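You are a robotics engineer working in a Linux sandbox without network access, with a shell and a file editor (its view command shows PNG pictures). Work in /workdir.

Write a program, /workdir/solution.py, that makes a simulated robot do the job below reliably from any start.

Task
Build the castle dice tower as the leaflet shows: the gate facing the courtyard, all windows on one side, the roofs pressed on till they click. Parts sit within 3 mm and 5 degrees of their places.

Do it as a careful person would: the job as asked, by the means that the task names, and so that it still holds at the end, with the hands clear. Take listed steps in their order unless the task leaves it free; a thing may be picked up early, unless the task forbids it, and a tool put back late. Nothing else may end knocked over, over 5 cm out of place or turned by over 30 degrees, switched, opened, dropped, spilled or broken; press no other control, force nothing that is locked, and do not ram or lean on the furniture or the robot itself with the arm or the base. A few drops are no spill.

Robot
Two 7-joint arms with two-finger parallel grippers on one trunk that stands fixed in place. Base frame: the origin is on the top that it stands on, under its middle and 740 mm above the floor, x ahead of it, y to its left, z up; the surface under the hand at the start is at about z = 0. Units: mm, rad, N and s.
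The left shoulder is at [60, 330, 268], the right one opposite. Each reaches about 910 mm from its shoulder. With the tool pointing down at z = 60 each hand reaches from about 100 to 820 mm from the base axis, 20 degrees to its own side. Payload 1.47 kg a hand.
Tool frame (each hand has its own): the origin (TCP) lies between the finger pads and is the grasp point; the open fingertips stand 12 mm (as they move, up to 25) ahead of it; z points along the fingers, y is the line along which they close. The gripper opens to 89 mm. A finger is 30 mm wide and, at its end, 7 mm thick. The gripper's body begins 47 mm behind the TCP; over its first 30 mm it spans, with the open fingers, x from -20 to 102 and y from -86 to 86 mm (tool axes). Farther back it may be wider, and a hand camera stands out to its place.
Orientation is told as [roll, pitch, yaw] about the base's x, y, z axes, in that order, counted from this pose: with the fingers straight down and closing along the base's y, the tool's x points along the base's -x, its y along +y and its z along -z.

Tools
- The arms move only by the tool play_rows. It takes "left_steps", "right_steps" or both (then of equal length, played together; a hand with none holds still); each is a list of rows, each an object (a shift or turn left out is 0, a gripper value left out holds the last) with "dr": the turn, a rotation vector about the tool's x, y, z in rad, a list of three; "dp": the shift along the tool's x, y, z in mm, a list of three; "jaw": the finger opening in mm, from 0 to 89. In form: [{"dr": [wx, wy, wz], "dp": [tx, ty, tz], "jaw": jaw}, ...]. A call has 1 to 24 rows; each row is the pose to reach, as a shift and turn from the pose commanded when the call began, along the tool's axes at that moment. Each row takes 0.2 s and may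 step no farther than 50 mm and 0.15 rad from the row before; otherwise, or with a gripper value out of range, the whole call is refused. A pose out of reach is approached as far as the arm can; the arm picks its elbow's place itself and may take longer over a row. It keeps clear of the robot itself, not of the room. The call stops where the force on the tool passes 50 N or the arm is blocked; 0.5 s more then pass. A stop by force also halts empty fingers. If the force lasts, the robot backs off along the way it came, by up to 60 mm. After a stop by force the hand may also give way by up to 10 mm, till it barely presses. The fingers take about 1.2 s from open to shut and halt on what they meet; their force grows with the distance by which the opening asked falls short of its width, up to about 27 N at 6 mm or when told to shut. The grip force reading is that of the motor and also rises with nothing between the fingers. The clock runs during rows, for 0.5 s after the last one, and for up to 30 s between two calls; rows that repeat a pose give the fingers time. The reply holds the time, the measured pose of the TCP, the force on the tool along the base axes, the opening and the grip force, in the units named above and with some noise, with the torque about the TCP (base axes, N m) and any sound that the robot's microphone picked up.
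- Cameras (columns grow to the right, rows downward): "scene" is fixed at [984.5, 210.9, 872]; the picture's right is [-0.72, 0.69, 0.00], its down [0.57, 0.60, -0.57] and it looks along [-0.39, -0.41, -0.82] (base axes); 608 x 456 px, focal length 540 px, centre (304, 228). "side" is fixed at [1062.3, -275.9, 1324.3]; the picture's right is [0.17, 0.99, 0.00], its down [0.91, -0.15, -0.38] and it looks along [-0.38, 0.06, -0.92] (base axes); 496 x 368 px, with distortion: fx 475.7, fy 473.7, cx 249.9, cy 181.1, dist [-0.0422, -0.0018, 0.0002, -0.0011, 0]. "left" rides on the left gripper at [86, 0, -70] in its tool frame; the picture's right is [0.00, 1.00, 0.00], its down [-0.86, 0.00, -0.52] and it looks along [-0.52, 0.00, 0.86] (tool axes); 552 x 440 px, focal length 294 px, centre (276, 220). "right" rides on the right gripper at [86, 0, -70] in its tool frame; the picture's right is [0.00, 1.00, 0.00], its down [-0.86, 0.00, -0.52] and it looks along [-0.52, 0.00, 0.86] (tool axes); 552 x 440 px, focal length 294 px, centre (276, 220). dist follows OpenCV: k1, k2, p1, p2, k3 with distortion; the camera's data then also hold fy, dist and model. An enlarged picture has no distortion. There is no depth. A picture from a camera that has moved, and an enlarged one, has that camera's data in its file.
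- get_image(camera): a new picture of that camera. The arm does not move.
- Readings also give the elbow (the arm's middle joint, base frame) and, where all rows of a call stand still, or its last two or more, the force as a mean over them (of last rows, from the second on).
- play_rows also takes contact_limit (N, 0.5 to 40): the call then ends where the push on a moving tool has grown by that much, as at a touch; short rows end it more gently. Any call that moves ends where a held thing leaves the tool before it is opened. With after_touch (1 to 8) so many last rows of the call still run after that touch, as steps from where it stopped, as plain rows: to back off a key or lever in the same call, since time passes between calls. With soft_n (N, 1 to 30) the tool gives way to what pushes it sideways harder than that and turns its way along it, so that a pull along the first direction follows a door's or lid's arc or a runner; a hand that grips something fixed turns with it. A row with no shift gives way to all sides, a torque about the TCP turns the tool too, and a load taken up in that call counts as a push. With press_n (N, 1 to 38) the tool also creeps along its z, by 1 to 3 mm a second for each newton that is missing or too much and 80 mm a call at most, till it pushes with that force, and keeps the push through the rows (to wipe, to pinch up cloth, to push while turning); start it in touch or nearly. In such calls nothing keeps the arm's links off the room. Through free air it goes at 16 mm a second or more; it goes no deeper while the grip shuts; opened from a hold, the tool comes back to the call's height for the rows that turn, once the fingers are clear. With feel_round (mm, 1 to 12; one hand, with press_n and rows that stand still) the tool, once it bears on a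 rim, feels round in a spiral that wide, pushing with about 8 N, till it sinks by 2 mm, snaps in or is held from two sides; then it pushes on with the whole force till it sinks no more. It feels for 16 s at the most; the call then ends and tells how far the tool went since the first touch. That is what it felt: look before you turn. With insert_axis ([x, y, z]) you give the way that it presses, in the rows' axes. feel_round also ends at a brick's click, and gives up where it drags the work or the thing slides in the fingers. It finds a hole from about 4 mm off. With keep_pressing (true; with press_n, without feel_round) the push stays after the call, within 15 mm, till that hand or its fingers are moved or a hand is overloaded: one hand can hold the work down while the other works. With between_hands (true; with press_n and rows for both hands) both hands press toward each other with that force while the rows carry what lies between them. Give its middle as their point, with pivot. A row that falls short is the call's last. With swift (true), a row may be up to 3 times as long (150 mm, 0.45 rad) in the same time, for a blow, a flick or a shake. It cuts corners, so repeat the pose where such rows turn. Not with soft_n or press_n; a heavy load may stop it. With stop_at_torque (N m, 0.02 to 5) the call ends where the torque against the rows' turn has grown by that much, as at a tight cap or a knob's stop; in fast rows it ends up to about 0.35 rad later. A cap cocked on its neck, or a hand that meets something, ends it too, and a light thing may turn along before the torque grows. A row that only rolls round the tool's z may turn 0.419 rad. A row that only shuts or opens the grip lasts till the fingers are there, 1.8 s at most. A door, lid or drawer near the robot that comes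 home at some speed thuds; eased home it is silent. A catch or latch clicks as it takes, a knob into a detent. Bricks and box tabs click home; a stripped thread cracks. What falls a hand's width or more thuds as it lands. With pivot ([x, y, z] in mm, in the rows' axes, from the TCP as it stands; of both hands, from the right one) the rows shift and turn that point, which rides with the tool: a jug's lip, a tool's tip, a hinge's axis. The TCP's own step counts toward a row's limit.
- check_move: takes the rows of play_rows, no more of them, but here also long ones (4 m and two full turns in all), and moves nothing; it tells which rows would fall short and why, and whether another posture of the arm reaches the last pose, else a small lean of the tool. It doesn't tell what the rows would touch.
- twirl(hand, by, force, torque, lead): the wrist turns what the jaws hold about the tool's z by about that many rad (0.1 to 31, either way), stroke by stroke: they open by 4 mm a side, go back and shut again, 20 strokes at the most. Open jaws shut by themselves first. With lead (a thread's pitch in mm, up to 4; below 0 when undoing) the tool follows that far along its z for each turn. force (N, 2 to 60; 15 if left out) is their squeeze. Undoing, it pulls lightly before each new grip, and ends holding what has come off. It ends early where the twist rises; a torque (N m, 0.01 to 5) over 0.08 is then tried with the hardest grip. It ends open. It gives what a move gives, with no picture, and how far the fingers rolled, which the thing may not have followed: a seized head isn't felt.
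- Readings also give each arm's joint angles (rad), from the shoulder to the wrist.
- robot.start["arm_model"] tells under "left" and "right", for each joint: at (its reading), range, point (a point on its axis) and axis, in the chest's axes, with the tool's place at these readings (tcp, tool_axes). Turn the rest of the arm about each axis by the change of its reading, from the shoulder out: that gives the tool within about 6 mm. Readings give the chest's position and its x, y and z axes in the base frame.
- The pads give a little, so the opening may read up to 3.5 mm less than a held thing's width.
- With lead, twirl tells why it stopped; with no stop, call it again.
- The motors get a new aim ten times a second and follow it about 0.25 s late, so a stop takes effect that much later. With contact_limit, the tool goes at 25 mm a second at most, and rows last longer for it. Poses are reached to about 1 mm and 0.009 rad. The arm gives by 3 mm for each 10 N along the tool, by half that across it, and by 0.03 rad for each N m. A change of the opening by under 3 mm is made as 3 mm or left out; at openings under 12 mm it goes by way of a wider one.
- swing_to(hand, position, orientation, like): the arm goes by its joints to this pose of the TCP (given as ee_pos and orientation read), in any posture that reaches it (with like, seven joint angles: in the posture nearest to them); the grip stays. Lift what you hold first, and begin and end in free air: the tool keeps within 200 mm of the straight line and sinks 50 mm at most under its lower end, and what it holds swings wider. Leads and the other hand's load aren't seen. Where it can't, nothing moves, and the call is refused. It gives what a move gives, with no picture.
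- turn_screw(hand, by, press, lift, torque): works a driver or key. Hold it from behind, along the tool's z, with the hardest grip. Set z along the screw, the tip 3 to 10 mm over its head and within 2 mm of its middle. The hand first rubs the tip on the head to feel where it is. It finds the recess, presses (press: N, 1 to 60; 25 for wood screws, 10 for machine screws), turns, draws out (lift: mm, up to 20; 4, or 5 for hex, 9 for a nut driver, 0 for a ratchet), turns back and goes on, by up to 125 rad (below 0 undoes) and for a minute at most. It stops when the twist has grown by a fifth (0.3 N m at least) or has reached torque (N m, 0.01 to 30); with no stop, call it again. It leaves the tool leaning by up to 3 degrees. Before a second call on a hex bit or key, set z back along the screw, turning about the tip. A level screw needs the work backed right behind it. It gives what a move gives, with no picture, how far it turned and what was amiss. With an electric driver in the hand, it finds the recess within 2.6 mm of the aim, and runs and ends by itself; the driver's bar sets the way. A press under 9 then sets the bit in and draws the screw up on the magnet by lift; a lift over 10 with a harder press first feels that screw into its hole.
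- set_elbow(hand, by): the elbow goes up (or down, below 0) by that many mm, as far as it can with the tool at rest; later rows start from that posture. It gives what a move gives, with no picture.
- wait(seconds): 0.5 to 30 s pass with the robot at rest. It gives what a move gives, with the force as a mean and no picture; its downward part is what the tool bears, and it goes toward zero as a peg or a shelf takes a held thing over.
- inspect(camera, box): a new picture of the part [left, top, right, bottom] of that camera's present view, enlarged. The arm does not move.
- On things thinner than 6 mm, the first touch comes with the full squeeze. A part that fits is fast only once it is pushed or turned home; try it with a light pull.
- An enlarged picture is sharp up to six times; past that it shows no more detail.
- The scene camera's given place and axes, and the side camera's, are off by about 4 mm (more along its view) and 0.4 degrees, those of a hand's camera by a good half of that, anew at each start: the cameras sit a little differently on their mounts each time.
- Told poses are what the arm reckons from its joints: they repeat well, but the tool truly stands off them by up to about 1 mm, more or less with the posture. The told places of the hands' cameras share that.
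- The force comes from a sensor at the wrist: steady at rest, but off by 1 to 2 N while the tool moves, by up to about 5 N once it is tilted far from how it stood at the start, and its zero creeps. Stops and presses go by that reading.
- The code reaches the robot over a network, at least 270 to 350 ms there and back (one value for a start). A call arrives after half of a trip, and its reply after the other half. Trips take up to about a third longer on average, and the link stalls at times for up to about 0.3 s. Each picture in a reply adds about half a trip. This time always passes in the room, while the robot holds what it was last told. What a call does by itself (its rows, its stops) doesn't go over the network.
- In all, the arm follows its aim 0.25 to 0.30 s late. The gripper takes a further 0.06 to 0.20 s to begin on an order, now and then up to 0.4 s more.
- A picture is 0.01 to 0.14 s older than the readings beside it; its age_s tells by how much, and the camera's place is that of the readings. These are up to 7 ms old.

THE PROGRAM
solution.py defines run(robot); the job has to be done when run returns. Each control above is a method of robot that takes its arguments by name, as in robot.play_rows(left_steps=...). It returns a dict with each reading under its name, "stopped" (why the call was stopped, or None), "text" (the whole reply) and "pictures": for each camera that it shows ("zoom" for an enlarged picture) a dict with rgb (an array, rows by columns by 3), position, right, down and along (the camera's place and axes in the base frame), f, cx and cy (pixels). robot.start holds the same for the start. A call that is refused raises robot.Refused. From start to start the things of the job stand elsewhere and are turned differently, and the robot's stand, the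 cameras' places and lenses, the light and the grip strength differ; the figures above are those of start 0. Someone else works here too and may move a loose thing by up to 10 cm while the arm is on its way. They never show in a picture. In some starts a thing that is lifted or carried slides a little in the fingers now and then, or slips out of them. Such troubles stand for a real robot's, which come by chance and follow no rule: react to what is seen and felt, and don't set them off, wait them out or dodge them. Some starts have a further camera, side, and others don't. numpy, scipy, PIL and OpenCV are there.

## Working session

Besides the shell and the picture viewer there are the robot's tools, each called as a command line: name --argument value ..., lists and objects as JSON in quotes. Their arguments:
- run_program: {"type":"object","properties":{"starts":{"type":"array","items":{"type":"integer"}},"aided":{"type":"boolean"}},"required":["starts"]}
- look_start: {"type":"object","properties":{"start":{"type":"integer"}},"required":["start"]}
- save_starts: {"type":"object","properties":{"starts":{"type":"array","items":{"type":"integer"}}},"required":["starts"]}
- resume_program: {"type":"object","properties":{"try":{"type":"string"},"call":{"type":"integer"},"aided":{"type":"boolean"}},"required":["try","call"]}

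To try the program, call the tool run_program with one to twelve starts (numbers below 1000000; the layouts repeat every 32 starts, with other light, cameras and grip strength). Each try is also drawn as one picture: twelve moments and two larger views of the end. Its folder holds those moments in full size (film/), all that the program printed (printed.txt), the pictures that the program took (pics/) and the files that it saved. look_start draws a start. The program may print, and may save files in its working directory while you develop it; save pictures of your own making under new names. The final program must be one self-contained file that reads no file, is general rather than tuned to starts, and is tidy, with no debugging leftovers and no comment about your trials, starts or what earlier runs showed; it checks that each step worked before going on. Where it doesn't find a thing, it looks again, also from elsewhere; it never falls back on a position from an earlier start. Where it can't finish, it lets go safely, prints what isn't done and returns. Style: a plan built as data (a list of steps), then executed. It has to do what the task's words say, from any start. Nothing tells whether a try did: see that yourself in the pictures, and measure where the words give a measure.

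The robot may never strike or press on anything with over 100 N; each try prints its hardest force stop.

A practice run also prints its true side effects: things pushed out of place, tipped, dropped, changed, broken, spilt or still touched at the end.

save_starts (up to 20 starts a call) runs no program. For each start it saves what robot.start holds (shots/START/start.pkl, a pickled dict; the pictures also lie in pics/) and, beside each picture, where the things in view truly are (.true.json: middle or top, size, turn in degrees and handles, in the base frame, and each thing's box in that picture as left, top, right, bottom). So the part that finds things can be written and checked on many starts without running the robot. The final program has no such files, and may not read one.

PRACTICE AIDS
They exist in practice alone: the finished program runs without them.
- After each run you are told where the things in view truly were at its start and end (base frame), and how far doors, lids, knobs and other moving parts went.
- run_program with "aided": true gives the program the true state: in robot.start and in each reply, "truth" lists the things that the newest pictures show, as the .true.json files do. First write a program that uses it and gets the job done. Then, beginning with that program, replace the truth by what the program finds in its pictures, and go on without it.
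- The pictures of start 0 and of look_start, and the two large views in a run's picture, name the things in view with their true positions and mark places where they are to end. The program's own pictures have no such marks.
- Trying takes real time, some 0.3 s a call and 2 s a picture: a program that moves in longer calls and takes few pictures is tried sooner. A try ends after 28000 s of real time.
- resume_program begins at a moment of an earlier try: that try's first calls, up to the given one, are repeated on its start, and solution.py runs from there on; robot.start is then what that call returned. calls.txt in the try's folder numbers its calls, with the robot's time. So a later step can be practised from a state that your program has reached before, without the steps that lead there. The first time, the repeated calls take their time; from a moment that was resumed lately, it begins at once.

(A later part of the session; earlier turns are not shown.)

```bash
cd /workdir && cat src/a_head.py src/b_shapes.py
```

```text
"""Builds the castle dice tower of the leaflet with two arms and their cameras.

Units are mm, rad and N. Poses are 4 x 4 matrices in the base frame. A part's own frame has
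its origin under its middle and z up; x runs along a rampart, toward the gate, along a flag,
and on the courtyard from the tower to the pillars. Windows lie on the -y side.
"""
from collections import Counter
from dataclasses import dataclass, replace
from functools import cached_property, lru_cache, partial
from itertools import product

import cv2
import numpy as np
from numpy.linalg import inv, norm
from scipy.spatial import ConvexHull
from scipy.spatial.transform import Rotation

DEG = np.pi / 180
UP = np.array([0.0, 0.0, 1.0])


class Trouble(Exception):
    """A step did not work out."""


# ------------------------------------------------------------------ poses

def frame(xyz=(0, 0, 0), yaw=0.0, pitch=0.0, roll=0.0):
    pose = np.eye(4)
    pose[:3, :3] = Rotation.from_euler("xyz", [roll, pitch, yaw]).as_matrix()
    pose[:3, 3] = xyz
    return pose


def from_vector(v):
    """The pose of a shift v[:3] and a rotation vector v[3:]."""
    pose = np.eye(4)
    pose[:3, :3] = Rotation.from_rotvec(v[3:]).as_matrix()
    pose[:3, 3] = v[:3]
    return pose


def axes_pose(position, axes):
    """The pose with these x, y and z axes."""
    return from_vector(np.r_[position, Rotation.from_matrix(np.transpose(axes)).as_rotvec()])


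def to_vector(pose):
    return np.r_[pose[:3, 3], Rotation.from_matrix(pose[:3, :3]).as_rotvec()]


def apply(pose, points):
    return np.asarray(points, float) @ pose[:3, :3].T + pose[:3, 3]


def shifted(pose, by):
    """The pose moved along the base axes."""
    pose = pose.copy()
    pose[:3, 3] += by
    return pose


def heading(pose):
    return np.arctan2(pose[1, 0], pose[0, 0])


def lean(pose):
    """The angle between the pose's z and the vertical."""
    return np.arccos(np.clip(pose[2, 2], -1, 1))


def angle_between(a, b):
    return norm(to_vector(inv(a) @ b)[3:])


def apart(a, b):
    """The level distance between two poses."""
    return norm(a[:2, 3] - b[:2, 3])


DOWN = np.diag([-1.0, 1.0, -1.0, 1.0])  # the tool at orientation [0, 0, 0]


# ------------------------------------------------------------------ models of the things

class Shape:
    """Convex solids, with the edges that a camera can see on them."""

    def __init__(self, colour=None, turns=1, lying=()):
        self.colour = colour
        self.turns = turns  # how often its edges look the same in a full turn; 0 for a round thing
        self.rests = [np.eye(4)] + [frame(pitch=p * DEG, roll=r * DEG) for p, r in lying]
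        self.steady = self.rests[:2]  # the ways in which it may be set down
        self.solids, self.edges, self.flanks, self.pinches = [], [], [], []
        self.painted = self.solids  # the solids that bear its colour
        self.ramp = self.window = self.holder = self.marks = None
        self.wobble = 0.004  # how far it may lean where it stands
        self.sketches = {}

    def outline(self, points, closed=True):
        points = [np.array(p, float) for p in points]
        self.edges += zip(points, points[1:] + points[:1] if closed else points[1:])

    def rectangle(self, x0, x1, y0, y1, z):
        self.outline([(x0, y0, z), (x1, y0, z), (x1, y1, z), (x0, y1, z)])

    def uprights(self, x0, x1, y0, y1, z0, z1):
        for x, y in product((x0, x1), (y0, y1)):
            self.outline([(x, y, z0), (x, y, z1)], closed=False)

    def block(self, x0, x1, y0, y1, z0, z1):
        self.solids.append(np.array(list(product((x0, x1), (y0, y1), (z0, z1))), float))

    def box(self, x0, x1, y0, y1, z0, z1, rims=None):
        self.block(x0, x1, y0, y1, z0, z1)
        self.uprights(x0, x1, y0, y1, z0, z1)
        for z in (z0, z1) if rims is None else rims:
            self.rectangle(x0, x1, y0, y1, z)

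    @staticmethod
    def circle(x, y, z, radius, count=20):
        angles = np.arange(count) * 2 * np.pi / count
        return np.c_[x + radius * np.cos(angles), y + radius * np.sin(angles), np.full(count, z)]

    def ring(self, x, y, z, radius):
        count = int(np.clip(4 * radius, 10, 32))
        self.outline(self.circle(x, y, z, radius * (1 + (np.pi / count) ** 2 / 3), count))

    def cone(self, x, y, z0, r0, z1, r1):
        self.solids.append(np.r_[self.circle(x, y, z0, r0), self.circle(x, y, z1, r1)])
        self.flanks.append((x, y, z0, r0, z1, r1))

    def pinch(self, point, yaw, width, depths, offsets=(0, -5, 5, -9, 9), cost=0.0):
        """A place to take it by, across y turned by `yaw`; the fingertips go one of the depths past the point."""
        self.pinches.append((frame(point, yaw * DEG), width, depths, offsets, cost))

    @cached_property
    def corners(self):
        return np.concatenate(self.solids)

    @cached_property
    def middle(self):
        return (self.corners.min(0) + self.corners.max(0)) / 2

    @cached_property
    def radius(self):
        return norm(self.corners - self.middle, axis=1).max()

    @cached_property
    def planes(self):
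        """For each solid, its faces as rows [normal, offset]; inside is below zero."""
        return [np.unique(ConvexHull(s).equations.round(4), axis=0) for s in self.solids]

    def stood(self, pose, level):
        """The pose raised or lowered till the thing touches the level."""
        return shifted(pose, (level - apply(pose, self.corners)[:, 2].min()) * UP)

    def farthest(self, one, other):
        """How far any corner moves between two poses."""
        return norm(apply(one, self.corners) - apply(other, self.corners), axis=1).max()

    def surroundings(self, pose, margin):
        corners = apply(pose, self.corners)
        return np.concatenate([corners + step for step in margin * np.r_[np.eye(3)[:2], -np.eye(3)[:2]]])

    def hides(self, points, eye):
        hidden = np.zeros(len(points), bool)
        for planes in self.planes:
            depth = -(points @ planes[:, :3].T + planes[:, 3]) - 0.06
            rate = (eye - points) @ planes[:, :3].T + 1e-9
            enter = np.where(rate < 0, depth / rate, 0).max(1)
            leave = np.where(rate > 0, depth / rate, 1).min(1)
            hidden |= np.maximum(enter, 0) < np.minimum(leave, 1)
        return hidden

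    def distance(self, points):
        """A lower bound on the distance of the points from the thing."""
        return np.min([(points @ p[:, :3].T + p[:, 3]).max(-1) for p in self.planes], axis=0)

    def samples(self, eye, spacing):
        """Points on the edges and outlines that show from the eye, and their directions."""
        lines = list(self.edges)
        for x, y, z0, r0, z1, r1 in self.flanks:
            dx, dy, dz = eye - (x, y, z0)
            cosine = (r0 - dz * (r0 - r1) / (z1 - z0)) / max(np.hypot(dx, dy), 1e-6)
            if abs(cosine) < 1:
                for a in np.arctan2(dy, dx) + np.array([1, -1]) * np.arccos(cosine):
                    lines.append([(x + r * np.cos(a), y + r * np.sin(a), z) for r, z in ((r0, z0), (r1, z1))])
        lines = np.array(lines, float)
        spans = lines[:, 1] - lines[:, 0]
        lengths = norm(spans, axis=1)
        counts = np.maximum(1, np.round(lengths / spacing)).astype(int)
        which = np.repeat(np.arange(len(lines)), counts)
        along = np.concatenate([(np.arange(n) + 0.5) / n for n in counts])
        points = lines[which, 0] + spans[which] * along[:, None]
        seen = ~self.hides(points, eye)
        return points[seen], (spans / lengths[:, None])[which][seen]

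    def sketch(self, eye):
        """Some sixty samples as they show from about the eye's direction."""
        direction = tuple(np.round(6 * (eye - self.middle) / norm(eye - self.middle)))
        if direction not in self.sketches:
            points, directions = self.samples(self.middle + 60 * np.array(direction), self.radius / 10)
            some = np.linspace(0, len(points) - 1, min(60, len(points))).astype(int)
            self.sketches[direction] = points[some], directions[some]
        return self.sketches[direction]


SOCKET_DEPTH = 6.0  # how far a part goes into the courtyard or the storey under it
COURT_TOP = 14.0
TRAY_FLOOR = 4.0
TOWER_X, PILLAR_X, RAMPART_X, SIDE_Y = -64.0, 81.0, 19.0, 36.0
PEG_XY, TURRET_TOP = 22.0, 33.6


def courtyard_shape():
    shape = Shape("felt")
    shape.block(-100, 100, -50, 50, 0, COURT_TOP)
    shape.rectangle(-100, 100, -50, 50, COURT_TOP)
    shape.rectangle(-34, 70, -31, 31, COURT_TOP + 0.2)
    holes = [(TOWER_X, 0, 24.85, 24.85), (PILLAR_X, 0, 2.58, 23.2)]
    for y in (-SIDE_Y, SIDE_Y):
        holes += [(RAMPART_X, y, 48.25, 2.58), (PILLAR_X, y, 9.18, 9.18)]
    for x, y, a, b in holes:
        shape.rectangle(x - a, x + a, y - b, y + b, COURT_TOP)
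    shape.painted = [np.array(list(product((-34, 70), (-31, 31), (COURT_TOP,))), float)]
    return shape


def storey_shape(colour, height, ramp):
    """`ramp` gives x and z of the two ends of the green ramp inside."""
    shape = Shape(colour, turns=4, lying=[(90, 0), (180, 0)])
    shape.box(-27.83, 27.83, -27.83, 27.83, SOCKET_DEPTH, height)
    shape.block(-24.5, 24.5, -24.5, 24.5, 0, SOCKET_DEPTH)
    for half, z in ((24.98, height), (24.5, 0)):
        shape.rectangle(-half, half, -half, half, z)
    walls = Shape()
    for a, b in ((-28, -25), (25, 28)):
        walls.block(a, b, -28, 28, SOCKET_DEPTH, height)
        walls.block(-28, 28, a, b, SOCKET_DEPTH, height)
    shape.painted = walls.solids
    shape.ramp = np.array(ramp, float)
    shape.pinch((0, 0, height - 9), 90, 56, (9,))
    shape.pinch((0, 0, height - 7), 0, 56, (6,), cost=0.8)
    shape.window = np.array(list(product((-4, 0, 4), (-28.5,), height - np.array([19, 23, 27]))))
    return shape


def crown_shape():
    shape = Shape("stone", turns=4, lying=[(90, 0), (180, 0)])
    wall = Shape()
    inner, outer = 25.09, 27.87
    wall.block(-PEG_XY, PEG_XY, inner, outer, SOCKET_DEPTH, 22)
    wall.box(-4.92, 4.92, inner, outer, 22, 27.93, rims=[27.93])
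    wall.outline([(-16, outer, SOCKET_DEPTH), (16, outer, SOCKET_DEPTH)], closed=False)
    for y, side in product((inner, outer), (-1, 1)):
        wall.outline([(5 * side, y, 22), (15 * side, y, 22)], closed=False)
    for k in range(4):
        turn = frame(yaw=k * np.pi / 2)
        shape.solids += [apply(turn, s) for s in wall.solids]
        shape.edges += [apply(turn, e) for e in wall.edges]
        x, y, _ = apply(turn, (PEG_XY, PEG_XY, 0))
        shape.cone(x, y, SOCKET_DEPTH, 7.8, TURRET_TOP, 7.8)
        shape.cone(x, y, TURRET_TOP, 4, 39.04, 4)
        for z, radius in ((TURRET_TOP, 7.8), (39.04, 4), (40.06, 3)):
            shape.ring(x, y, z, radius)
    shape.painted = list(shape.solids)
    shape.block(-24.5, 24.5, -24.5, 24.5, 0, SOCKET_DEPTH)
    shape.pinch((0, 0, 16), 0, 56, (7,), offsets=(0,))
    return shape


def pillar_shape():
    shape = Shape("stone", turns=4, lying=[(87.8, 0), (180, 0)])
    shape.box(-8.8, 8.8, -8.8, 8.8, 0.15, 29.85, rims=[0.15])
    shape.box(-9.98, 9.98, -9.98, 9.98, 29.85, 44)
    shape.rectangle(-2.67, 2.67, -2.67, 2.67, 44)
    shape.pinch((0, 0, 37), 0, 20, (7, 4))
    return shape


def rampart_shape(half, merlons):
    shape = Shape("tan", turns=2, lying=[(0, 90)])
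    merlon, sill, face = 9.85, 28.25, 2.43
    shape.box(-half, half, -face, face, 0, sill, rims=[0])
    pitch = (2 * half - merlon) / (merlons - 1)
    for k in range(merlons):
        x = k * pitch - half
        shape.box(x, x + merlon, -face, face, sill, 34, rims=[34])
        if k:
            shape.rectangle(x - pitch + merlon, x, -face, face, sill)
    shape.pinch((0, 0, 24), 0, 4.5, (6,))
    if half < 35:
        shape.pinch((0, 0, 22), 90, 2 * half, (1.5,), offsets=(0, -12, 12), cost=3.0)
    shape.holder = Shape()
    shape.holder.block(-half - 3.8, half + 3.8, -5.2, 5.2, 0, 6)
    return shape


def roof_shape():
    shape = Shape("blue", turns=0, lying=[(116.8, 0)])
    profile = [(0, 9.92), (0.52, 10.42), (8.02, 10.42), (25.93, 1.21)]
    for low, high in zip(profile, profile[1:]):
        shape.cone(0, 0, *low, *high)
    for z, radius in profile + [(0, 4.66)]:
        shape.ring(0, 0, z, radius)
    shape.pinch((0, 0, 4.5), 0, 21, (2.5, 4), offsets=(0, -2, 2))
    return shape


def pennant_shape(colour):
    shape = Shape(colour, lying=[(0, 90), (0, -90)])
    shape.cone(0, 0, 0.8, 2.25, 51.2, 2.25)
    shape.cone(0, 0, 0, 1.5, 52, 1.5)
    shape.flanks.pop()
    shape.ring(0, 0, 52, 1.5)
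    shape.ring(0, 0, 0.8, 2.25)
    flag = [(2.2, 33.2), (22, 36.6), (22, 46.4), (2.2, 49.8)]
    sides = [[(x, y, z) for x, z in flag] for y in (-1.3, 1.3)]
    shape.solids.append(np.concatenate(sides))
    for side in sides:
        shape.outline(side, closed=False)
    for k in (1, 2):
        shape.outline([side[k] for side in sides], closed=False)
    shape.wobble, shape.steady = 0.03, shape.rests[1:]
    shape.pinch((0, 0, 43), 0, 4.5, (7,))
    shape.pinch((9.9, 0, 41.5), 90, 24.3, (1.0,), offsets=(0, -12, 12), cost=3.0)
    shape.holder = Shape()
    shape.holder.cone(0, 0, 0, 6.8, 13, 6.8)
    return shape


def tray_shape(colour):
    shape = Shape(colour, turns=2)
    for a, b in ((-132, -128), (128, 132)):
        shape.block(-145, 145, a, b, 0, 10)
        shape.block(a + np.sign(a) * 13, b + np.sign(a) * 13, -132, 132, 0, 10)
    shape.block(-145, 145, -132, 132, 0, TRAY_FLOOR - 0.5)
    for side in (-1, 1):
        shape.outline([(-130, 131 * side, 10), (130, 131 * side, 10)], closed=False)
        shape.outline([(144 * side, -117, 10), (144 * side, 117, 10)], closed=False)
    return shape


def leaflet_shape(ridge, back, printed):
    """A tent whose front rises from the y axis to the ridge (x, z), and whose back comes down at x = `back`."""
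    def front(across, up):
        return np.array([(v * ridge[0], u, v * ridge[1]) for u, v in product(across, np.divide(up, norm(ridge)))])

    shape, across, length = Shape(), np.linspace(-200, 200, 9), norm(ridge)
    shape.solids.append(np.r_[front((-211, 211), (0, length)), [(back, u, 0) for u in (-211, 211)]])
    paper = np.r_[front(across, np.linspace(100, length - 12, 4)), front(across[:5], (8, 45)), front(across[5:], (5,))]
    shape.marks = [
        ("paper", 1.0, paper),
        ("paper", -0.5, front((-223, 223), np.linspace(20, length - 12, 6))),
        ("dark", 0.7, front((70, 100, 155, 185), (20, 73))) if printed else ("mat", -0.2, paper),
        ("mat", 0.7, np.array([(10, u, 0) for u in across])),
    ]
    return shape


def headroom_shape():
    """The room that anything on the table may take up."""
    shape = Shape()
    shape.block(200, 900, -900, 900, 0, 265)
    return shape


def stand_shape():
    """The feet of the arms, and the post between them."""
    shape = Shape()
    shape.block(-300, 70, -60, 60, 0, 110)
    shape.block(-300, 25, -30, 30, 0, 900)
    for y in (-330, 330):
        shape.cone(60, y, 0, 70, 190, 70)
    return shape


def column_shape():
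    """The room that a parked arm takes up over its foot."""
    shape = Shape()
    shape.cone(0, 0, 0, 80, 620, 80)
    return shape


def fingertip(opening):
    """How far the fingers reach past the TCP; they swing on links of 55 mm."""
    return np.sqrt(55 ** 2 - (opening / 2 - 9) ** 2) - 30.04


@lru_cache(None)
def fingers_shape(opening):
    """The fingers and knuckles, in the tool's frame."""
    shape, y, z = Shape(), opening / 2, fingertip(opening)
    for side in (-1, 1):
        shape.block(-16, 16, side * y, side * (y + 7), z - 39, z)
        shape.block(-10, 10, side * y, side * (y + 14), z - 50, z - 12)
        shape.block(-19, 19, side * (y + 3), side * (y + 32), -75, z - 39)
    return shape


def pads_shape(opening):
    """The sharp edges of the finger pads, in the tool's frame."""
    shape, y, z = Shape(), opening / 2, fingertip(opening)
    shape.block(-1, 1, -1, 1, -1, 1)
    lines = [[(-10, y, z - 0.55), (10, y, z - 0.55)], [(-9, y, z - 37.74), (9, y, z - 37.74)],
             [(16, y + 6.83, z - 11), (16, y + 6.83, z - 2)]]
    lines += [[(x, y, z - 32), (x, y, z - 5)] for x in (-14.53, 14.53)]
    lines += [[(16, y + 3, z - back), (16, y + 6.2, z - back)] for back in (1.73, 39.1)]
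    shape.edges = [np.array(line) * (1, side, 1) for line in lines for side in (-1, 1)]
    return shape


SHAPES = {
    "courtyard": courtyard_shape(),
    "pillar": pillar_shape(),
    "long rampart": rampart_shape(47.75, 6),
    "short rampart": rampart_shape(22.87, 3),
    "gatehouse": storey_shape("stone", 60, [(-25, 50.7), (21, 7.5)]),
    "beige storey": storey_shape("tan", 48, [(-1.8, 17), (25, 38.5)]),
    "purple storey": storey_shape("purple", 48, [(-25, 38.5), (1.8, 17)]),
    "crown": crown_shape(),
    "roof": roof_shape(),
    "red pennant": pennant_shape("red"),
    "yellow pennant": pennant_shape("yellow"),
    "orange tray": tray_shape("orange"),
    "white tray": tray_shape("white"),
}
LEAFLETS = [leaflet_shape((-151, 262), -300, printed=True), leaflet_shape((-42, 170), -265, printed=False)]
```

```bash
cd /workdir && cat src/g_builder.py
```

```text
# ------------------------------------------------------------------ building

@dataclass(frozen=True)
class Fitting:
    """How a part goes into or onto the one under it."""
    depth: float  # from the first touch to where it rests
    caught: float  # the depth from which it can no longer stand on the rim
    tilt: tuple = None  # degrees toward x and y with which a square part is dipped in
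    force: float = 2.0


@dataclass(frozen=True)
class Step:
    action: str
    kind: str
    on: str = None
    fitting: Fitting = None
    seats: tuple = ()  # x, y, z and heading in degrees, in the courtyard's frame


class Builder(Table):
    """Carries out the steps."""

    checked = False  # whether the castle was looked over since it was last worked on

    def work_off(self, plan):
        """Keeps at the first step that is not done, and recovers from mishaps."""
        mishaps = Counter()
        for _ in range(80):
            step = next((step for step in plan if self.left_of(step)), None)
            if step is None or mishaps[step] > 7:
                return
            self.checked = False
            if not self.attempt(getattr(self, step.action), step):
                mishaps[step] += 1
                for arm in self.arms:
                    self.attempt(self.let_go, arm)
                if self.built() and not any(arm.load for arm in self.arms):
                    self.attempt(self.check)

    def attempt(self, action, *arguments):
        try:
            action(*arguments)
        except (Trouble, self.robot.Refused) as trouble:
            print(f"{action.__name__}: {trouble}")
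            return False
        return True

    def left_of(self, step):
        """What a step still has to do: the empty seats, the roofs that have not clicked, or the last look."""
        if step.action == "check":
            return not self.checked
        if step.action == "press":
            return [thing for thing in self.all(step.kind) if not thing.clicked]
        taken = [thing.seat for thing in self.all(step.kind) if thing.seat is not None]
        seats = [frame(seat[:3], seat[3] * DEG) for seat in step.seats]
        return [seat for seat in seats if all(apart(seat, other) > 1 for other in taken)]

    def let_go(self, arm):
        """Sets down what the hand still holds, where it came from unless that is a tight holder, and lifts it."""
        if arm.load:
            arm.glide(shifted(arm.tool, HOVER * UP))
            places = self.free_places(arm.load) if arm.load.shape.holder else []
            costs = grip_costs(arm, [arm.grip], places + [arm.origin], self.solids(arm.load), letting_go=True)[0]
            costs[-1] = 100
            self.set_down(arm, (places + [arm.origin])[np.argmin(costs + 0.005 * np.arange(len(costs)))])
        self.lift_off(arm)

    def lift_off(self, arm):
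        """Raises an empty hand if it is near anything."""
        if clearance(carried(arm.tool[None], hand_balls(round(arm.opening))), self.solids())[0] < 14:
            arm.glide(shifted(arm.tool, HOVER * UP))

    # ---- taking and putting down

    def fetch(self, step):
        """Builds one part in, or sets it down in a way that lets it be built in."""
        loose = [thing for thing in self.all(step.kind) if thing.seat is None]
        self.seek([self.courtyard] + ([thing for thing in loose if thing.known] or loose)[:1])
        thing = max((thing for thing in loose if thing.known), key=lambda thing: round(lean(thing.pose)))
        seats = [seat @ turn for seat in self.left_of(step) for turn in equal_turns(thing.shape)]
        for _ in range(4):
            way, relay = self.choose(thing, [self.courtyard.pose @ seat for seat in seats])
            if self.approach(thing, way):
                break
        else:
            raise Trouble(f"the {thing.kind} shows differently from each side")
        self.take(thing, way)
        if relay is None:
            self.build_in(way.arm, step, seats[way.goal])
        else:
            self.set_down(way.arm, relay)

    def choose(self, thing, goals):
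        """The transfer to begin with and, unless it leads to one of the goals, where it sets the part down."""
        plan = partial(best_transfer, self.arms, thing.shape, thing.pose, solids=self.solids(thing))
        sides_unknown = thing.shape.ramp is not None and lean(thing.pose) > 0.2
        way = None if sides_unknown else plan(goals)
        if way:
            return way, None
        places = [place for place in self.free_places(thing) if not sides_unknown or lean(place) < 0.2]
        way = places and plan(places, onward=goals)
        if not way:
            places = [place for place in self.free_places(thing) if lean(place) < lean(thing.pose) - 0.5]
            way = places and plan(places)
        if not way:
            thing.known = False
            raise Trouble(f"no grip brings the {thing.kind} to its place")
        return way, places[way.goal]

    def approach(self, thing, way):
        """Brings the hand over the part and looks again; tells whether the transfer still suits."""
        arm, planned = way.arm, way.source
        if arm.opening > way.grip.opening + 3:
            arm.jaw(way.grip.opening)
        self.travel(arm, shifted(planned @ way.grip.hold, HOVER * UP))
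        self.sight(arm, thing)
        way.source = min(thing.pose @ np.array(equal_turns(thing.shape)), key=partial(angle_between, planned))
        cost = posture_costs(arm, (way.source @ way.grip.hold)[None], way.grip.opening, self.solids(thing), least=0.3)
        return thing.shape.farthest(way.source, planned) < 6 and np.isfinite(cost[0])

    def take(self, thing, way):
        arm, grip = way.arm, way.grip
        tool, point = way.source @ grip.hold, (0, 0, fingertip(grip.width))
        arm.glide(shifted(tool, (HOVER - 15) * UP), point=point, jaw=grip.opening)
        if abs(arm.opening - grip.opening) > 2:
            arm.jaw(grip.opening)
        arm.glide(tool, pace=4, point=point, contact_limit=5)
        reached = norm(arm.tool[:3, 3] - tool[:3, 3]) < 2.5
        if reached:
            arm.jaw(0)
        if not reached or abs(arm.opening - grip.width) > 1.8:
            arm.jaw(grip.opening)
            arm.glide(shifted(arm.tool, HOVER * UP))
            thing.known = False
            raise Trouble(f"the fingers did not get hold of the {thing.kind}")
        hold = inv(inv(arm.tool) @ way.source)
        centring = (inv(grip.hold) - inv(hold))[1, 3]
        arm.grip = replace(grip, hold=hold @ frame((0, -centring, 0)))
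        arm.load, arm.origin = thing, way.source
        arm.glide(shifted(arm.tool, HOVER * UP))

    def release(self, arm):
        width, arm.load = arm.grip.width, None
        arm.jaw(width + 2 * RELEASE)
        arm.glide(shifted(arm.tool, HOVER * UP))

    def set_down(self, arm, place):
        thing = arm.load
        self.travel(arm, shifted(place, HOVER * UP) @ arm.grip.hold)
        self.measure_load(arm, arm.look(thing.shape.surroundings(thing.pose, 15)))
        if arm.aim(shifted(place, 15 * UP), within=0.5 if thing.shape.holder else 2):
            arm.carry(shifted(place, -5 * UP), pace=1, force=2)
        self.release(arm)
        thing.pose = place

    # ---- building in

    def measure_load(self, arm, view):
        """Measures how the part sits in the fingers; that it has slid is believed only on good evidence."""
        shape, pose = arm.load.shape, arm.load.pose
        others, about = self.occluders(arm, arm.load), arm.tool @ frame((0, 0, fingertip(arm.grip.width) - 8))
        near = partial(best_start, view, shape, others=others, about=about)
        depth, twist = 0.1 if shape.turns or arm.grip.felt else 0.5, 3 * shape.wobble
        start = near(pose, (3, 0, 0, 0, 0.02, 0))
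        best = fit(view, shape, pose, (1.5, 0.3, depth, 0.004, 0.02, twist), others, about, start)
        for pitch in np.linspace(-0.32, 0.32, 9) if best.quality < 0.8 else ():
            start = near(about @ frame(pitch=pitch) @ inv(about) @ pose, (7, 0, 9, 0, 0.04, 0))
            start = near(start, (2, 0, 2, 0, 0.04, 0))
            slid = fit(view, shape, pose, (5, 0.3, 8, 0.004, 0.3, twist), others, about, start)
            slid.quality -= 0.1 + 0.008 * shape.farthest(pose, slid.pose)
            best = max(best, slid, key=lambda result: result.quality)
        if best.quality > DOUBTFUL:
            arm.holds_at(best.pose)

    def feel_load(self, arm, mouth, fitting):
        """Takes a touch on the rim as a measure of how far from the camera the part is held."""
        pose = arm.load.pose
        height = apply(pose, arm.load.shape.corners)[:, 2].min() - mouth[2, 3]
        error = height - np.clip(height, -np.inf if fitting.tilt else -1.2, 0.3)
        ray = pose[:3, 3] - (arm.tool @ arm.mount)[:3, 3]
        if 0 < abs(error) < 8 and abs(ray[2]) > 0.35 * norm(ray):
            arm.holds_at(shifted(pose, -ray * error / ray[2]))
            arm.grip = replace(arm.grip, felt=True)

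    def follow(self, arm, view, host):
        """Refits a built part that should be about where it was; tells whether it is."""
        others = self.occluders(arm, host)
        start = best_start(view, host.shape, host.pose, (5, 5, 0, 0, 0, 0.05), others)
        result = fit(view, host.shape, host.pose, (5, 5, 0.3, 1e-5, 1e-5, 0.1), others, start=start)
        if result.quality > DOUBTFUL:
            self.relocate(host, result.pose)
        return result.quality > DOUBTFUL

    def target(self, host, seat, fitting):
        """The seat's pose now. A square part takes its heading from its host, any other from the courtyard."""
        pose = host.pose @ inv(host.seat) @ seat
        return pose if fitting.tilt else frame(pose[:3, 3], heading(self.courtyard.pose @ seat))

    def mouth_seen(self, arm, host, seat, fitting):
        """Looks at the held part and its host together; gives the pose in which it would just touch."""
        thing = arm.load
        for _ in range(3):
            mouth = shifted(self.target(host, seat, fitting), fitting.depth * UP)
            view = arm.look(np.r_[thing.shape.surroundings(thing.pose, 6), Shape.circle(*mouth[:3, 3], 40)])
            self.measure_load(arm, view)
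            if self.follow(arm, view, host):
                return shifted(self.target(host, seat, fitting), fitting.depth * UP)
            arm.glide(shifted(arm.tool, 30 * UP))
            self.courtyard.known = False
            self.seek([self.courtyard])
            self.travel(arm, shifted(self.target(host, seat, fitting), HOVER * UP) @ arm.grip.hold)
        raise Trouble(f"the {host.kind} does not show under the {thing.kind}")

    def build_in(self, arm, step, seat):
        thing, fitting = arm.load, step.fitting
        host = min(self.all(step.on), key=lambda host: apart(host.seat, seat))
        self.travel(arm, shifted(self.target(host, seat, fitting), HOVER * UP) @ arm.grip.hold)
        for attempt in range(4 if fitting.tilt else 8):
            if fitting.tilt or not attempt:
                mouth = self.mouth_seen(arm, host, seat, fitting)
            if not fitting.tilt:
                arm.carry(shifted(mouth, 8 * UP))
                mouth = self.mouth_seen(arm, host, seat, fitting)
            if (self.dip_in if fitting.tilt else self.drop_in)(arm, mouth, fitting, attempt):
                break
            self.feel_load(arm, mouth, fitting)
            arm.glide(shifted(arm.tool, (45 if fitting.tilt else 8) * UP), pace=8)
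        else:
            raise Trouble(f"the {thing.kind} does not go into its place")
        self.release(arm)
        self.confirm(arm, thing, host, seat, fitting)

    def dip_in(self, arm, mouth, fitting, attempt):
        """Dips a square part's low corner into the socket, slides it till it drops in and sets it upright."""
        side = (-1) ** (len(self.built()) + attempt)
        along, across = side * DEG * np.array(fitting.tilt)
        start = mouth @ frame((-1.5 * side, -1.5 * side, 0), pitch=along, roll=-across)
        if not (arm.carry(shifted(start, 20 * UP)) and arm.aim(shifted(start, 7 * UP), within=0.7)):
            return False
        arm.carry(shifted(start, -8 * UP), pace=1, force=fitting.force)
        for slides in range(5):
            if mouth[2, 3] - arm.load.pose[2, 3] > fitting.caught:
                break
            if slides == 4 or arm.load.pose[2, 3] > mouth[2, 3] + 3.5:
                return False
            shift = np.round((inv(arm.tool) @ mouth)[:3, :3] @ (side, side, 0))
            arm.bear_down([{"dp": [0, 0, 0]}] + [{"dp": shift.tolist()}] * 5, 3)
        turn = to_vector(inv(arm.tool) @ mouth @ arm.grip.hold)[3:]
        arm.bear_down([{"dr": (turn * min(1, k / 6)).tolist()} for k in range(1, 11)], 4,
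                      pivot=inv(arm.grip.hold)[:3, 3].tolist())
        return mouth[2, 3] - arm.load.pose[2, 3] > 3

    def drop_in(self, arm, mouth, fitting, attempt):
        """Lowers a round part straight onto its peg or into its hole; later attempts aim a little aside."""
        aside = frame(yaw=attempt * np.pi / 2)[:3, 0] * 0.25 * max(0, attempt - 1)
        if not arm.aim(shifted(mouth, aside + 4 * UP)):
            return False
        arm.carry(shifted(mouth, aside - (fitting.depth + 4) * UP), pace=1, force=fitting.force)
        return mouth[2, 3] - arm.load.pose[2, 3] > fitting.caught

    def confirm(self, arm, thing, host, seat, fitting):
        """Looks whether the part sits in its seat, and counts it as built in if so."""
        thing.pose = self.target(host, seat, fitting)
        view = arm.look(thing.shape.surroundings(thing.pose, 22))
        self.follow(arm, view, host)
        target, others = self.target(host, seat, fitting), self.occluders(arm, thing)
        start = best_start(view, thing.shape, target, (3, 3, 0, 0, 0, 0.1 * bool(thing.shape.turns)), others)
        result = fit(view, thing.shape, target, (3, 3, 0.3, *[thing.shape.wobble] * 2, 0.1), others, start=start)
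        shift, turn = np.split(to_vector(inv(target) @ result.pose), 2)
        thing.pose, thing.known = result.pose, result.quality > DOUBTFUL
        if not thing.known or norm(shift) > 2.8 or abs(turn[2]) * bool(thing.shape.turns) > 4 * DEG:
            raise Trouble(f"the {thing.kind} does not sit right")
        thing.seat, thing.pose = seat, frame((*result.pose[:2, 3], target[2, 3]), heading(result.pose))

    def press(self, step):
        """Presses one roof home with the shut fingers, harder each time, till it clicks."""
        roof = self.left_of(step)[0]
        tip = apply(roof.pose, roof.shape.corners[:, 2].max() * UP)
        tools = np.array([frame(tip, yaw, tilt) @ DOWN @ frame((0, 0, -fingertip(0)))
                          for yaw, tilt in product(np.arange(0, 360, 15) * DEG, (0, -0.2, 0.2))])
        costs = np.array([posture_costs(arm, tools, 0, self.solids(*self.all(step.kind))) + arm.resting
                          + [0.3 * angle_between(arm.tool, tool) + 10 * lean(tool @ DOWN) for tool in tools]
                          for arm in self.arms])
        if not np.isfinite(costs.min()):
            raise Trouble("no hand reaches the roof's tip")
        which, how = np.unravel_index(costs.argmin(), costs.shape)
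        arm, tool = self.arms[which], tools[how]
        if arm.opening > 2:
            arm.jaw(0)
        self.travel(arm, shifted(tool, 25 * UP))
        for force in (18, 28, 38):
            arm.glide(shifted(tool, 4 * UP))
            roof.clicked = "snap" in arm.glide(shifted(tool, -17 * UP), pace=1, contact_limit=force)["text"]
            if roof.clicked:
                break
        arm.glide(shifted(tool, 25 * UP))
        if not roof.clicked:
            raise Trouble("the roof did not click")

    def check(self, step=None):
        """Looks the castle over; a part that has left its seat counts as loose again."""
        self.seek([self.courtyard])
        arm = self.hover_over(self.courtyard.middle)
        if arm is None:
            raise Trouble("no hand gets above the castle")
        view = arm.look(np.concatenate([apply(part.pose, part.shape.corners) for part in [self.courtyard] + self.built()]))
        if not self.follow(arm, view, self.courtyard):
            self.courtyard.known = False
            raise Trouble("the courtyard is not where it was")
        for part in sorted(self.built(), key=lambda part: -part.seat[2, 3]):
            if self.is_gone(arm, view, part):
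                print(f"check: a {part.kind} has left its seat")
                part.seat, part.known, part.clicked = None, False, False
        self.checked = True


# ------------------------------------------------------------------ the leaflet's plan

FLOOR = COURT_TOP - SOCKET_DEPTH
STOREY = Fitting(SOCKET_DEPTH, caught=1.8, tilt=(2, 2))
POLE = Fitting(12, caught=4)

PLAN = [
    Step("fetch", "pillar", "courtyard", Fitting(SOCKET_DEPTH, caught=2.5, tilt=(4, 4)),
         ((PILLAR_X, -SIDE_Y, FLOOR, 0), (PILLAR_X, SIDE_Y, FLOOR, 0))),
    Step("fetch", "short rampart", "courtyard", Fitting(SOCKET_DEPTH, caught=2.6, tilt=(2, 4)),
         ((PILLAR_X, 0, FLOOR, 90),)),
    Step("fetch", "long rampart", "courtyard", Fitting(SOCKET_DEPTH, caught=2.8, tilt=(1.5, 4)),
         ((RAMPART_X, -SIDE_Y, FLOOR, 0), (RAMPART_X, SIDE_Y, FLOOR, 0))),
    Step("fetch", "gatehouse", "courtyard", STOREY, ((TOWER_X, 0, FLOOR, 0),)),
    Step("fetch", "beige storey", "gatehouse", STOREY, ((TOWER_X, 0, 62, 0),)),
    Step("fetch", "purple storey", "beige storey", STOREY, ((TOWER_X, 0, 104, 0),)),
    Step("fetch", "crown", "purple storey", STOREY, ((TOWER_X, 0, 146, 0),)),
    Step("fetch", "roof", "crown", Fitting(4.8, caught=3, force=6),
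         tuple((TOWER_X + x, y, 181.2, 0) for x, y in product((-PEG_XY, PEG_XY), repeat=2))),
    Step("press", "roof"),
    Step("fetch", "red pennant", "pillar", POLE, ((PILLAR_X, -SIDE_Y, 40, 0),)),
    Step("fetch", "yellow pennant", "pillar", POLE, ((PILLAR_X, SIDE_Y, 40, 0),)),
    Step("check", "castle"),
]

KIT = {  # what lies where, the larger things first
    "courtyard": ["courtyard"],
    "orange tray": ["orange tray", "purple storey", "beige storey", "gatehouse", "crown"],
    "white tray": ["white tray", *2 * ["long rampart"], "short rampart", *4 * ["roof"], *2 * ["pillar"],
                   "red pennant", "yellow pennant"],
}


def run(robot):
    builder = Builder(robot, [Thing(kind, home) for home, kinds in KIT.items() for kind in kinds])
    if builder.attempt(builder.survey):
        builder.work_off(PLAN)
    builder.attempt(builder.park)
    undone = [f"{step.action} {step.kind}" for step in PLAN if builder.left_of(step)]
    print("Not done: " + ", ".join(undone) if undone else "The castle is built.")
```

```bash
cd /workdir && cat src/c_vision.py
```

```text
# ------------------------------------------------------------------ pictures

def ramp(value, zero, one):
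    return np.clip((value - zero) / (one - zero), 0, 1)


def tints(rgb):
    """Warmth, greenness and brightness of each pixel, on a log scale."""
    r, g, b = np.log(cv2.GaussianBlur(rgb.astype(np.float32), (0, 0), 0.7) + 6).transpose(2, 0, 1)
    return np.dstack([(r - b) / 2, g - (r + b) / 2, g])


def mat_tint(rgb):
    """The tint of the green table mat, which serves as the white balance."""
    pixels = tints(rgb)[::3, ::3].reshape(-1, 3)
    tint = np.array([0.0, 0.15, 4.7])
    for width in (0.09, 0.06, 0.05, 0.05):
        near = (np.abs(pixels - tint) < (3 * width, width, 0.8)).all(1)
        if near.sum() > 200:
            tint = np.median(pixels[near], axis=0)
    return tint


def camera_pose(picture):
    return axes_pose(picture["position"], [picture[k] for k in ("right", "down", "along")])


def unhidden(points, eye, others):
    """Which of the points the eye sees past the other things, given as pairs of shape and pose."""
    seen = np.ones(len(points), bool)
    for shape, pose in others:
        rays, middle = points - eye, apply(pose, shape.middle) - eye
        near = seen & (norm(np.cross(rays, middle), axis=1) < shape.radius * norm(rays, axis=1))
        if near.any():
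            seen[near] = ~shape.hides(apply(inv(pose), points[near]), apply(inv(pose), eye))
    return seen


class View:
    """A picture with its camera."""

    def __init__(self, picture, pose=None, mat=None):
        self.pose = camera_pose(picture) if pose is None else pose
        self.f = picture["f"]
        self.centre = np.array([picture["cx"], picture["cy"]]) - 0.5
        self.rgb = np.ascontiguousarray(picture["rgb"])
        self.size = np.array(self.rgb.shape[1::-1])
        self.mat = mat_tint(self.rgb) if mat is None else mat
        self.colour, self.edge_map = lru_cache(None)(self._colour), lru_cache(None)(self._edge_map)

    @property
    def eye(self):
        return self.pose[:3, 3]

    def depth(self, points):
        return (np.asarray(points) - self.eye) @ self.pose[:3, 2]

    def project(self, points):
        local = (np.asarray(points) - self.eye) @ self.pose[:3, :3]
        return local[..., :2] / np.maximum(local[..., 2:], 1) * self.f + self.centre

    def on_level(self, pixels, z):
        """Where the pixels' rays meet the level z."""
        flat = (np.asarray(pixels, float) - self.centre) / self.f
        rays = np.concatenate([flat, np.ones(flat.shape[:-1] + (1,))], -1) @ self.pose[:3, :3].T
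        return self.eye + rays * ((z - self.eye[2]) / np.minimum(rays[..., 2], -1e-3))[..., None]

    def scale(self, point):
        """Pixels per mm at the point."""
        return self.f / max(self.depth(point), 20.0)

    def inside(self, pixels, border=0):
        return ((pixels >= border) & (pixels < self.size - 1 - border)).all(-1)

    def box_round(self, points):
        """The part of the picture that holds the points, a sixth of the whole at least."""
        pixels = np.clip(self.project(points), 0, self.size)
        low, high = pixels.min(0), pixels.max(0)
        half = self.size / 2 * np.clip(((high - low) / self.size).max(), 1 / 6, 1)
        middle = np.clip((low + high) / 2, half, self.size - half)
        return [int(v) for v in np.round(np.r_[middle - half, middle + half])]

    @cached_property
    def tone(self):
        return cv2.GaussianBlur(np.sqrt(self.rgb.astype(np.float32) + 8), (0, 0), 0.8)

    @cached_property
    def tint(self):
        return tints(self.rgb) - (self.mat - (0, 0.15, 0)).astype(np.float32)

    def _colour(self, name):
        """How well each pixel goes with the named colour, from 0 to 1."""
        warm, green, bright = self.tint.transpose(2, 0, 1)
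        strength, hue = np.hypot(warm, green), np.arctan2(green, warm) / DEG

        def hued(middle, half, least):
            off = np.abs((hue - middle + 180) % 360 - 180)
            return ramp(off, half + 6, half - 6) * ramp(strength, 0.75 * least, 1.25 * least)

        neutral = ramp(np.abs(green), 0.11, 0.06) * ramp(np.abs(warm), 0.24, 0.16)
        return {
            "blue": lambda: hued(-172, 26, 0.25),
            "purple": lambda: hued(-100, 32, 0.3),
            "red": lambda: hued(-41, 18, 0.25),
            "yellow": lambda: hued(37, 16, 0.33),
            "orange": lambda: hued(14, 24, 0.65),
            "tan": lambda: hued(20, 20, 0.11) * ramp(strength, 0.6, 0.45),
            "felt": lambda: hued(97, 26, 0.33),
            "mat": lambda: ramp(np.abs(green - 0.16), 0.1, 0.06) * ramp(np.abs(warm), 0.24, 0.16),
            "white": lambda: neutral * ramp(bright, -0.1, 0.2),
            "paper": lambda: neutral * ramp(bright, -0.35, -0.05),
            "dark": lambda: ramp(bright, -0.15, -0.45),
            "stone": lambda: ramp(np.abs(green + 0.07), 0.17, 0.12) * ramp(np.abs(warm - 0.17), 0.38, 0.28),
        }[name]().astype(np.float32)

    def _edge_map(self, width):
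        """For each pixel and eight directions across: how clearly an edge runs within that many pixels."""
        tone = cv2.GaussianBlur(self.tone, (0, 0), 0.25 * width) * np.float32(np.hypot(1, 0.2 * width) / 8)
        dx, dy = cv2.Sobel(tone, -1, 1, 0), cv2.Sobel(tone, -1, 0, 1)
        slopes = np.dstack([norm(dx * np.cos(a) + dy * np.sin(a), axis=2) for a in np.arange(8) * np.pi / 8])
        slopes = np.maximum(slopes - np.roll(slopes, 4, axis=2), 0)
        return cv2.dilate((slopes / (slopes + 0.25)).astype(np.float32), np.ones((width, width)))

    def lookup(self, table, pixels, *layer):
        """The table's values at the pixels; 0 outside the picture."""
        column, row = np.moveaxis(np.clip(pixels + 0.5, 0, self.size - 1).astype(int), -1, 0)
        return table[(row, column, *layer)] * self.inside(pixels)

    def tinge(self, name, points):
        """For each point: 1 where it has the named colour, -1 where not, 0 outside the picture."""
        pixels = self.project(points)
        return 2 * self.lookup(self.colour(name), pixels) - self.inside(pixels)

    def edge_points(self, shape, pose, others=(), spacing=5.0):
        """The thing's edge points that show here, with their pixels and normals in the picture."""
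        spacing /= self.scale(apply(pose, shape.middle))
        points, directions = shape.samples(apply(inv(pose), self.eye), spacing)
        points, directions = apply(pose, points), directions @ pose[:3, :3].T
        pixels = self.project(points)
        keep = self.inside(pixels, 4)
        keep[keep] = unhidden(points[keep], self.eye, others)
        along = self.project(points + 0.1 * directions) - pixels
        keep &= norm(along, axis=1) > 0.02 * self.scale(apply(pose, shape.middle))
        normals = along[keep, ::-1] * (1, -1) / norm(along[keep], axis=1, keepdims=True)
        return points[keep], pixels[keep], normals

    def steepness(self, pixels, normals, reach):
        """Offsets along the normals, half a pixel apart, and the picture's slope at each."""
        offsets = np.arange(-reach - 1, reach + 1.1, 0.5)
        tones = 0
        for aside in (-2.0, 0.0, 2.0):
            spots = (pixels + aside * normals[:, ::-1] * (1, -1))[:, None] + offsets[:, None] * normals[:, None]
            tones = tones + cv2.remap(self.tone, spots.astype(np.float32), None, cv2.INTER_CUBIC,
                                      borderMode=cv2.BORDER_REPLICATE) / 3
        return offsets[1:-1], norm(tones[:, 2:] - tones[:, :-2], axis=2)

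    def nearest_edges(self, pixels, normals, reach):
        """How far along each normal an edge lies, and how clear it is."""
        offsets, slope = self.steepness(pixels, normals, reach)
        peaks = (slope[:, 1:-1] >= slope[:, 2:]) & (slope[:, 1:-1] > slope[:, :-2])
        appeal = peaks * np.sqrt(slope[:, 1:-1]) * np.exp(-0.5 * (offsets[1:-1] / (0.6 * reach)) ** 2)
        best, rows = appeal.argmax(1) + 1, np.arange(len(pixels))
        a, b, c = (slope[rows, best + k] for k in (-1, 0, 1))
        fine = np.clip(0.25 * (a - c) / np.minimum(a - 2 * b + c, -1e-6), -0.5, 0.5)
        return offsets[best] + fine, ramp(b, 0.1, 0.45) * peaks.any(1)

    def sensitivity(self, points, normals, about):
        """Pixels along the normals for each mm and rad of a motion in the frame `about`."""
        local = (points - self.eye) @ self.pose[:3, :3]
        pull = np.c_[normals, -(normals * local[:, :2]).sum(1) / local[:, 2]] * self.f / local[:, 2:]
        pull = pull @ self.pose[:3, :3].T @ about[:3, :3]
        return np.c_[pull, np.cross(apply(inv(about), points), pull)]


@dataclass
class Fit:
    pose: np.ndarray
    quality: float  # the share of the model's edges that the picture bears out


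def fair_shares(normals):
    """Weights that give the edges of each direction about the same say."""
    weights = 1 / np.maximum(((normals @ normals.T) ** 8).mean(1), 0.1)
    return weights / weights.sum()


def level_frame(shape, pose):
    """A frame with z up at the thing's middle."""
    return frame(apply(pose, shape.middle), heading(pose))


def best_start(view, shape, pose, ranges, others=(), about=None):
    """Tries a grid of motions (half ranges for the six axes) and gives the pose that best meets edges."""
    about = level_frame(shape, pose) if about is None else about
    points, pixels, normals = view.edge_points(shape, pose, others, spacing=8.0)
    if len(points) < 8:
        return pose
    gain = view.sensitivity(points, normals, about)
    ranges = np.array(ranges, float)
    travel = ranges * np.sqrt((gain ** 2).mean(0))
    step = max(1.5, (np.prod(2 * travel[ranges > 0] + 1) / 9000) ** (1 / np.count_nonzero(ranges)))
    grid = np.array(list(product(*[np.linspace(-r, r, 2 * int(np.ceil(t / step)) + 1)
                                   for r, t in zip(ranges, travel)])))
    moves = grid @ gain.T
    reach = int(np.abs(moves).max()) + 2
    offsets, slope = view.steepness(pixels, normals, reach)
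    slope = cv2.dilate(slope / (slope + 0.4), np.ones((1, 2 * int(step) - 1)))
    columns = np.round((moves - offsets[0]) * 2).astype(int)
    scores = slope[np.arange(len(points)), columns] @ fair_shares(normals)
    scores -= 0.02 * norm(grid / np.maximum(ranges, 1e-9), axis=1)
    return about @ from_vector(grid[scores.argmax()]) @ inv(about) @ pose


def fit(view, shape, pose, freedom, others=(), about=None, start=None, reaches=(5, 3, 2, 2)):
    """Moves the model onto the picture's edges; `freedom` is how far it may stray on each of six axes."""
    about = level_frame(shape, pose) if about is None else about
    stiffness = np.diag(1 / np.square(freedom))
    motion = np.zeros(6) if start is None else to_vector(inv(about) @ start @ inv(pose) @ about)
    quality = 0.0
    for reach in reaches:
        now = about @ from_vector(motion)
        points, pixels, normals = view.edge_points(shape, now @ inv(about) @ pose, others)
        if len(points) < 10:
            return Fit(pose, 0.0)
        offsets, clear = view.nearest_edges(pixels, normals, reach)
        gain, step = view.sensitivity(points, normals, now), np.zeros(6)
        for width in np.geomspace(reach, 0.25 * reach, 5):
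            weights = clear / (1 + ((offsets - gain @ step) / width) ** 2)
            step = np.linalg.solve((gain.T * weights) @ gain + stiffness,
                                   gain.T @ (weights * offsets) - stiffness @ motion)
        motion = to_vector(from_vector(motion) @ from_vector(step))
        quality = float(fair_shares(normals) @ (clear * ramp(np.abs(offsets - gain @ step), 1.3, 0.6)))
    return Fit(about @ from_vector(motion) @ inv(about) @ pose, quality)


def colour_share(view, shape, pose):
    """How much of the thing's picture has its colour."""
    mask = np.zeros(view.size[::-1], np.uint8)
    for solid in shape.painted:
        corners = np.clip(view.project(apply(pose, solid)), -1e4, 1e4)
        cv2.fillConvexPoly(mask, cv2.convexHull(np.round(8 * corners).astype(np.int32)), 1, shift=3)
    return float(view.colour(shape.colour)[mask > 0].sum() / max(mask.sum(), 1))


def lock_on(view, shape, pose, play, others):
    """Fits a thing that lies within `play` mm of the pose, and weighs in its colour."""
    turn = min(0.3, 1.5 * play / shape.radius) * (bool(shape.turns) or lean(pose) > 0.1)
    for part in (1.0, 0.4):
        pose = best_start(view, shape, pose, np.array([play, play, 0, 0, 0, turn]) * part, others)
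    result = fit(view, shape, pose, (5, 5, 1, shape.wobble, shape.wobble, 0.1), others, reaches=(3, 2, 2))
    shown = view.inside(view.project(apply(result.pose, shape.corners)), -0.05 * view.size).mean()
    return Fit(result.pose, result.quality * np.sqrt(ramp(colour_share(view, shape, result.pose), 0, 0.35) * ramp(shown, 0, 0.8)))


def search(view, shape, rest, ground, others, count):
    """Finds things of this shape that lie as `rest` does, at any place and heading; best first.

    `ground` gives the level that things stand on at a point.
    """
    rest = shape.stood(shifted(rest, -apply(rest, shape.middle)), 0)
    height = apply(rest, shape.middle)[2]
    step = np.clip(shape.radius / 14, 2, 8)
    turns = shape.turns if abs(rest[2, 2]) > 0.99 else 1
    spread = norm(apply(rest, shape.corners)[:, :2], axis=1).max()
    yaws = np.linspace(0, 2 * np.pi / max(turns, 1), int(np.pi * spread / step / turns) + 1 if turns else 1, False)
    poses = [frame(yaw=yaw) @ rest for yaw in yaws]
    scale = view.scale(view.on_level(view.size / 2, height))
    density = cv2.blur(view.colour(shape.colour), (int(1.2 * shape.radius * scale) + 1,) * 2)
    edges = view.edge_map(int(step * scale) | 1)
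    corners = view.on_level(list(product(*zip((0, 0), view.size))), height)[:, :2]
    low, high = np.maximum(corners.min(0), (0, -900)), np.minimum(corners.max(0), 900)
    offsets = step * np.array(list(product(np.arange(-9.5, 10), np.arange(-9.5, 10), (0,))))
    hits = []
    for x, y in product(*[np.arange(a + 10 * step, b + 10 * step, 20 * step) for a, b in zip(low, high)]):
        tile = np.array([x, y, ground(np.array([x, y, 0]))])
        middles = tile + offsets + height * UP
        presence = ramp(view.lookup(density, view.project(middles)), 0.03, 0.15)
        keep = presence > 0
        keep[keep] = unhidden(middles[keep], view.eye, others)
        if not keep.any():
            continue
        for pose in poses:
            pose = shifted(pose, tile)
            points, directions = (rows @ pose[:3, :3].T for rows in shape.sketch(apply(inv(pose), view.eye)))
            points += pose[:3, 3]
            along = view.project(points + 0.1 * directions) - view.project(points)
            bins = np.round(np.arctan2(along[:, 0], -along[:, 1]) * 8 / np.pi).astype(int) % 8
            scores = view.lookup(edges, view.project(points + offsets[keep, None]), bins).mean(1) * presence[keep]
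            hits.append((scores.max(), shifted(pose, offsets[keep][scores.argmax()])))
    picked = []
    for score, pose in sorted(hits, key=lambda hit: -hit[0]):
        if len(picked) == count or score < 0.25:
            break
        if all(apart(pose, other) > 3 * step or angle_between(pose, other) > 7 * step / spread for other in picked):
            picked.append(pose)
    found = []
    for pose in picked:
        middle = apply(pose, shape.middle)
        pose = shifted(pose, view.on_level(view.project(middle), ground(middle) + height) - middle)
        found.append(lock_on(view, shape, pose, 1.5 * step, others))
    return sorted(found, key=lambda result: -result.quality)


def storey_turn(view, shape, pose, others, expected):
    """Tells a storey's four sides apart by its ramp and window; in doubt, it keeps to the pose expected."""
    top, scores = shape.corners[:, 2].max(), []
    mouth = np.array(list(product(np.linspace(-22, 22, 12), np.linspace(-22, 22, 12), (top,))))
    poses = [pose @ frame(yaw=k * np.pi / 2) for k in range(4)]

    def agreement(colour, points, there):
        return np.mean(view.tinge(colour, points) * np.where(there, 1, -1) * unhidden(points, view.eye, others))

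    for turned in poses:
        eye = apply(inv(turned), view.eye)
        (x0, z0), (x1, z1) = shape.ramp
        normal, rays = np.array([z0 - z1, 0, x1 - x0]), mouth - eye
        steps = (((x0, 0, z0) - eye) @ normal) / (rays @ normal)
        x, y, _ = (eye + rays * steps[:, None]).T
        score = agreement("felt", apply(turned, mouth), (steps > 1) & (x > x0) & (x < x1) & (np.abs(y) < 25))
        for side in poses:
            if apply(inv(side), view.eye)[1] < -50:
                score += 0.3 * agreement("yellow", apply(side, shape.window), side is turned)
        scores.append(score + 0.1 * (expected is not None and angle_between(turned, expected) < 0.3))
    return poses[np.argmax(scores)]


def facing(point):
    """Rows [x, y, heading] of the places from which the leaflet would face the point."""
    yaw, away, aside = np.array(list(product(np.arange(0, 360, 5) * DEG, range(90, 400, 14), range(-196, 200, 14)))).T
    places = np.c_[point[0] - away * np.cos(yaw) + aside * np.sin(yaw),
                   point[1] - away * np.sin(yaw) - aside * np.cos(yaw), yaw]
    return places[norm(places[:, :2], axis=1) < norm(point[:2]) + 50]


def find_tent(views, shape, places):
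    """Finds the leaflet near one of the places, by the colours at its marks."""
    def score(places):
        x, y, yaw = places.T[..., None]
        cos, sin, total = np.cos(yaw), np.sin(yaw), 0
        for view, (colour, weight, points) in product(views, shape.marks):
            u, v, z = points.T
            placed = np.stack([x + cos * u - sin * v, y + sin * u + cos * v, z + 0 * x], -1)
            front = cos * (view.eye[0] - x) + sin * (view.eye[1] - y) > -0.25 * view.eye[2]
            total = total + weight * (view.tinge(colour, placed) * front).mean(1)
        return total

    for step in (14.0, 7.0, 3.0):
        best = places[np.argsort(-score(places))[:20]]
        places = best[:, None] + np.array(list(product((-2, -1, 0, 1, 2), repeat=3))) * (step, step, step / 200)
        places = places.reshape(-1, 3)
    scores = score(places)
    x, y, yaw = places[scores.argmax()]
    return Fit(frame((x, y, 0), yaw), scores.max())


def calibrate(picture, opening, mount):
    """The true pose of a hand's camera in the tool's frame, from the finger pads that it sees."""
    view, pads = View(picture, mount), pads_shape(opening)
    start = best_start(view, pads, np.eye(4), (6, 6, 10, 0, 0, 0.015), about=mount)
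    result = fit(view, pads, np.eye(4), (2, 2, 2.5, 0.004, 0.004, 0.004), about=mount, start=start)
    return Fit(inv(result.pose) @ mount, result.quality)
```

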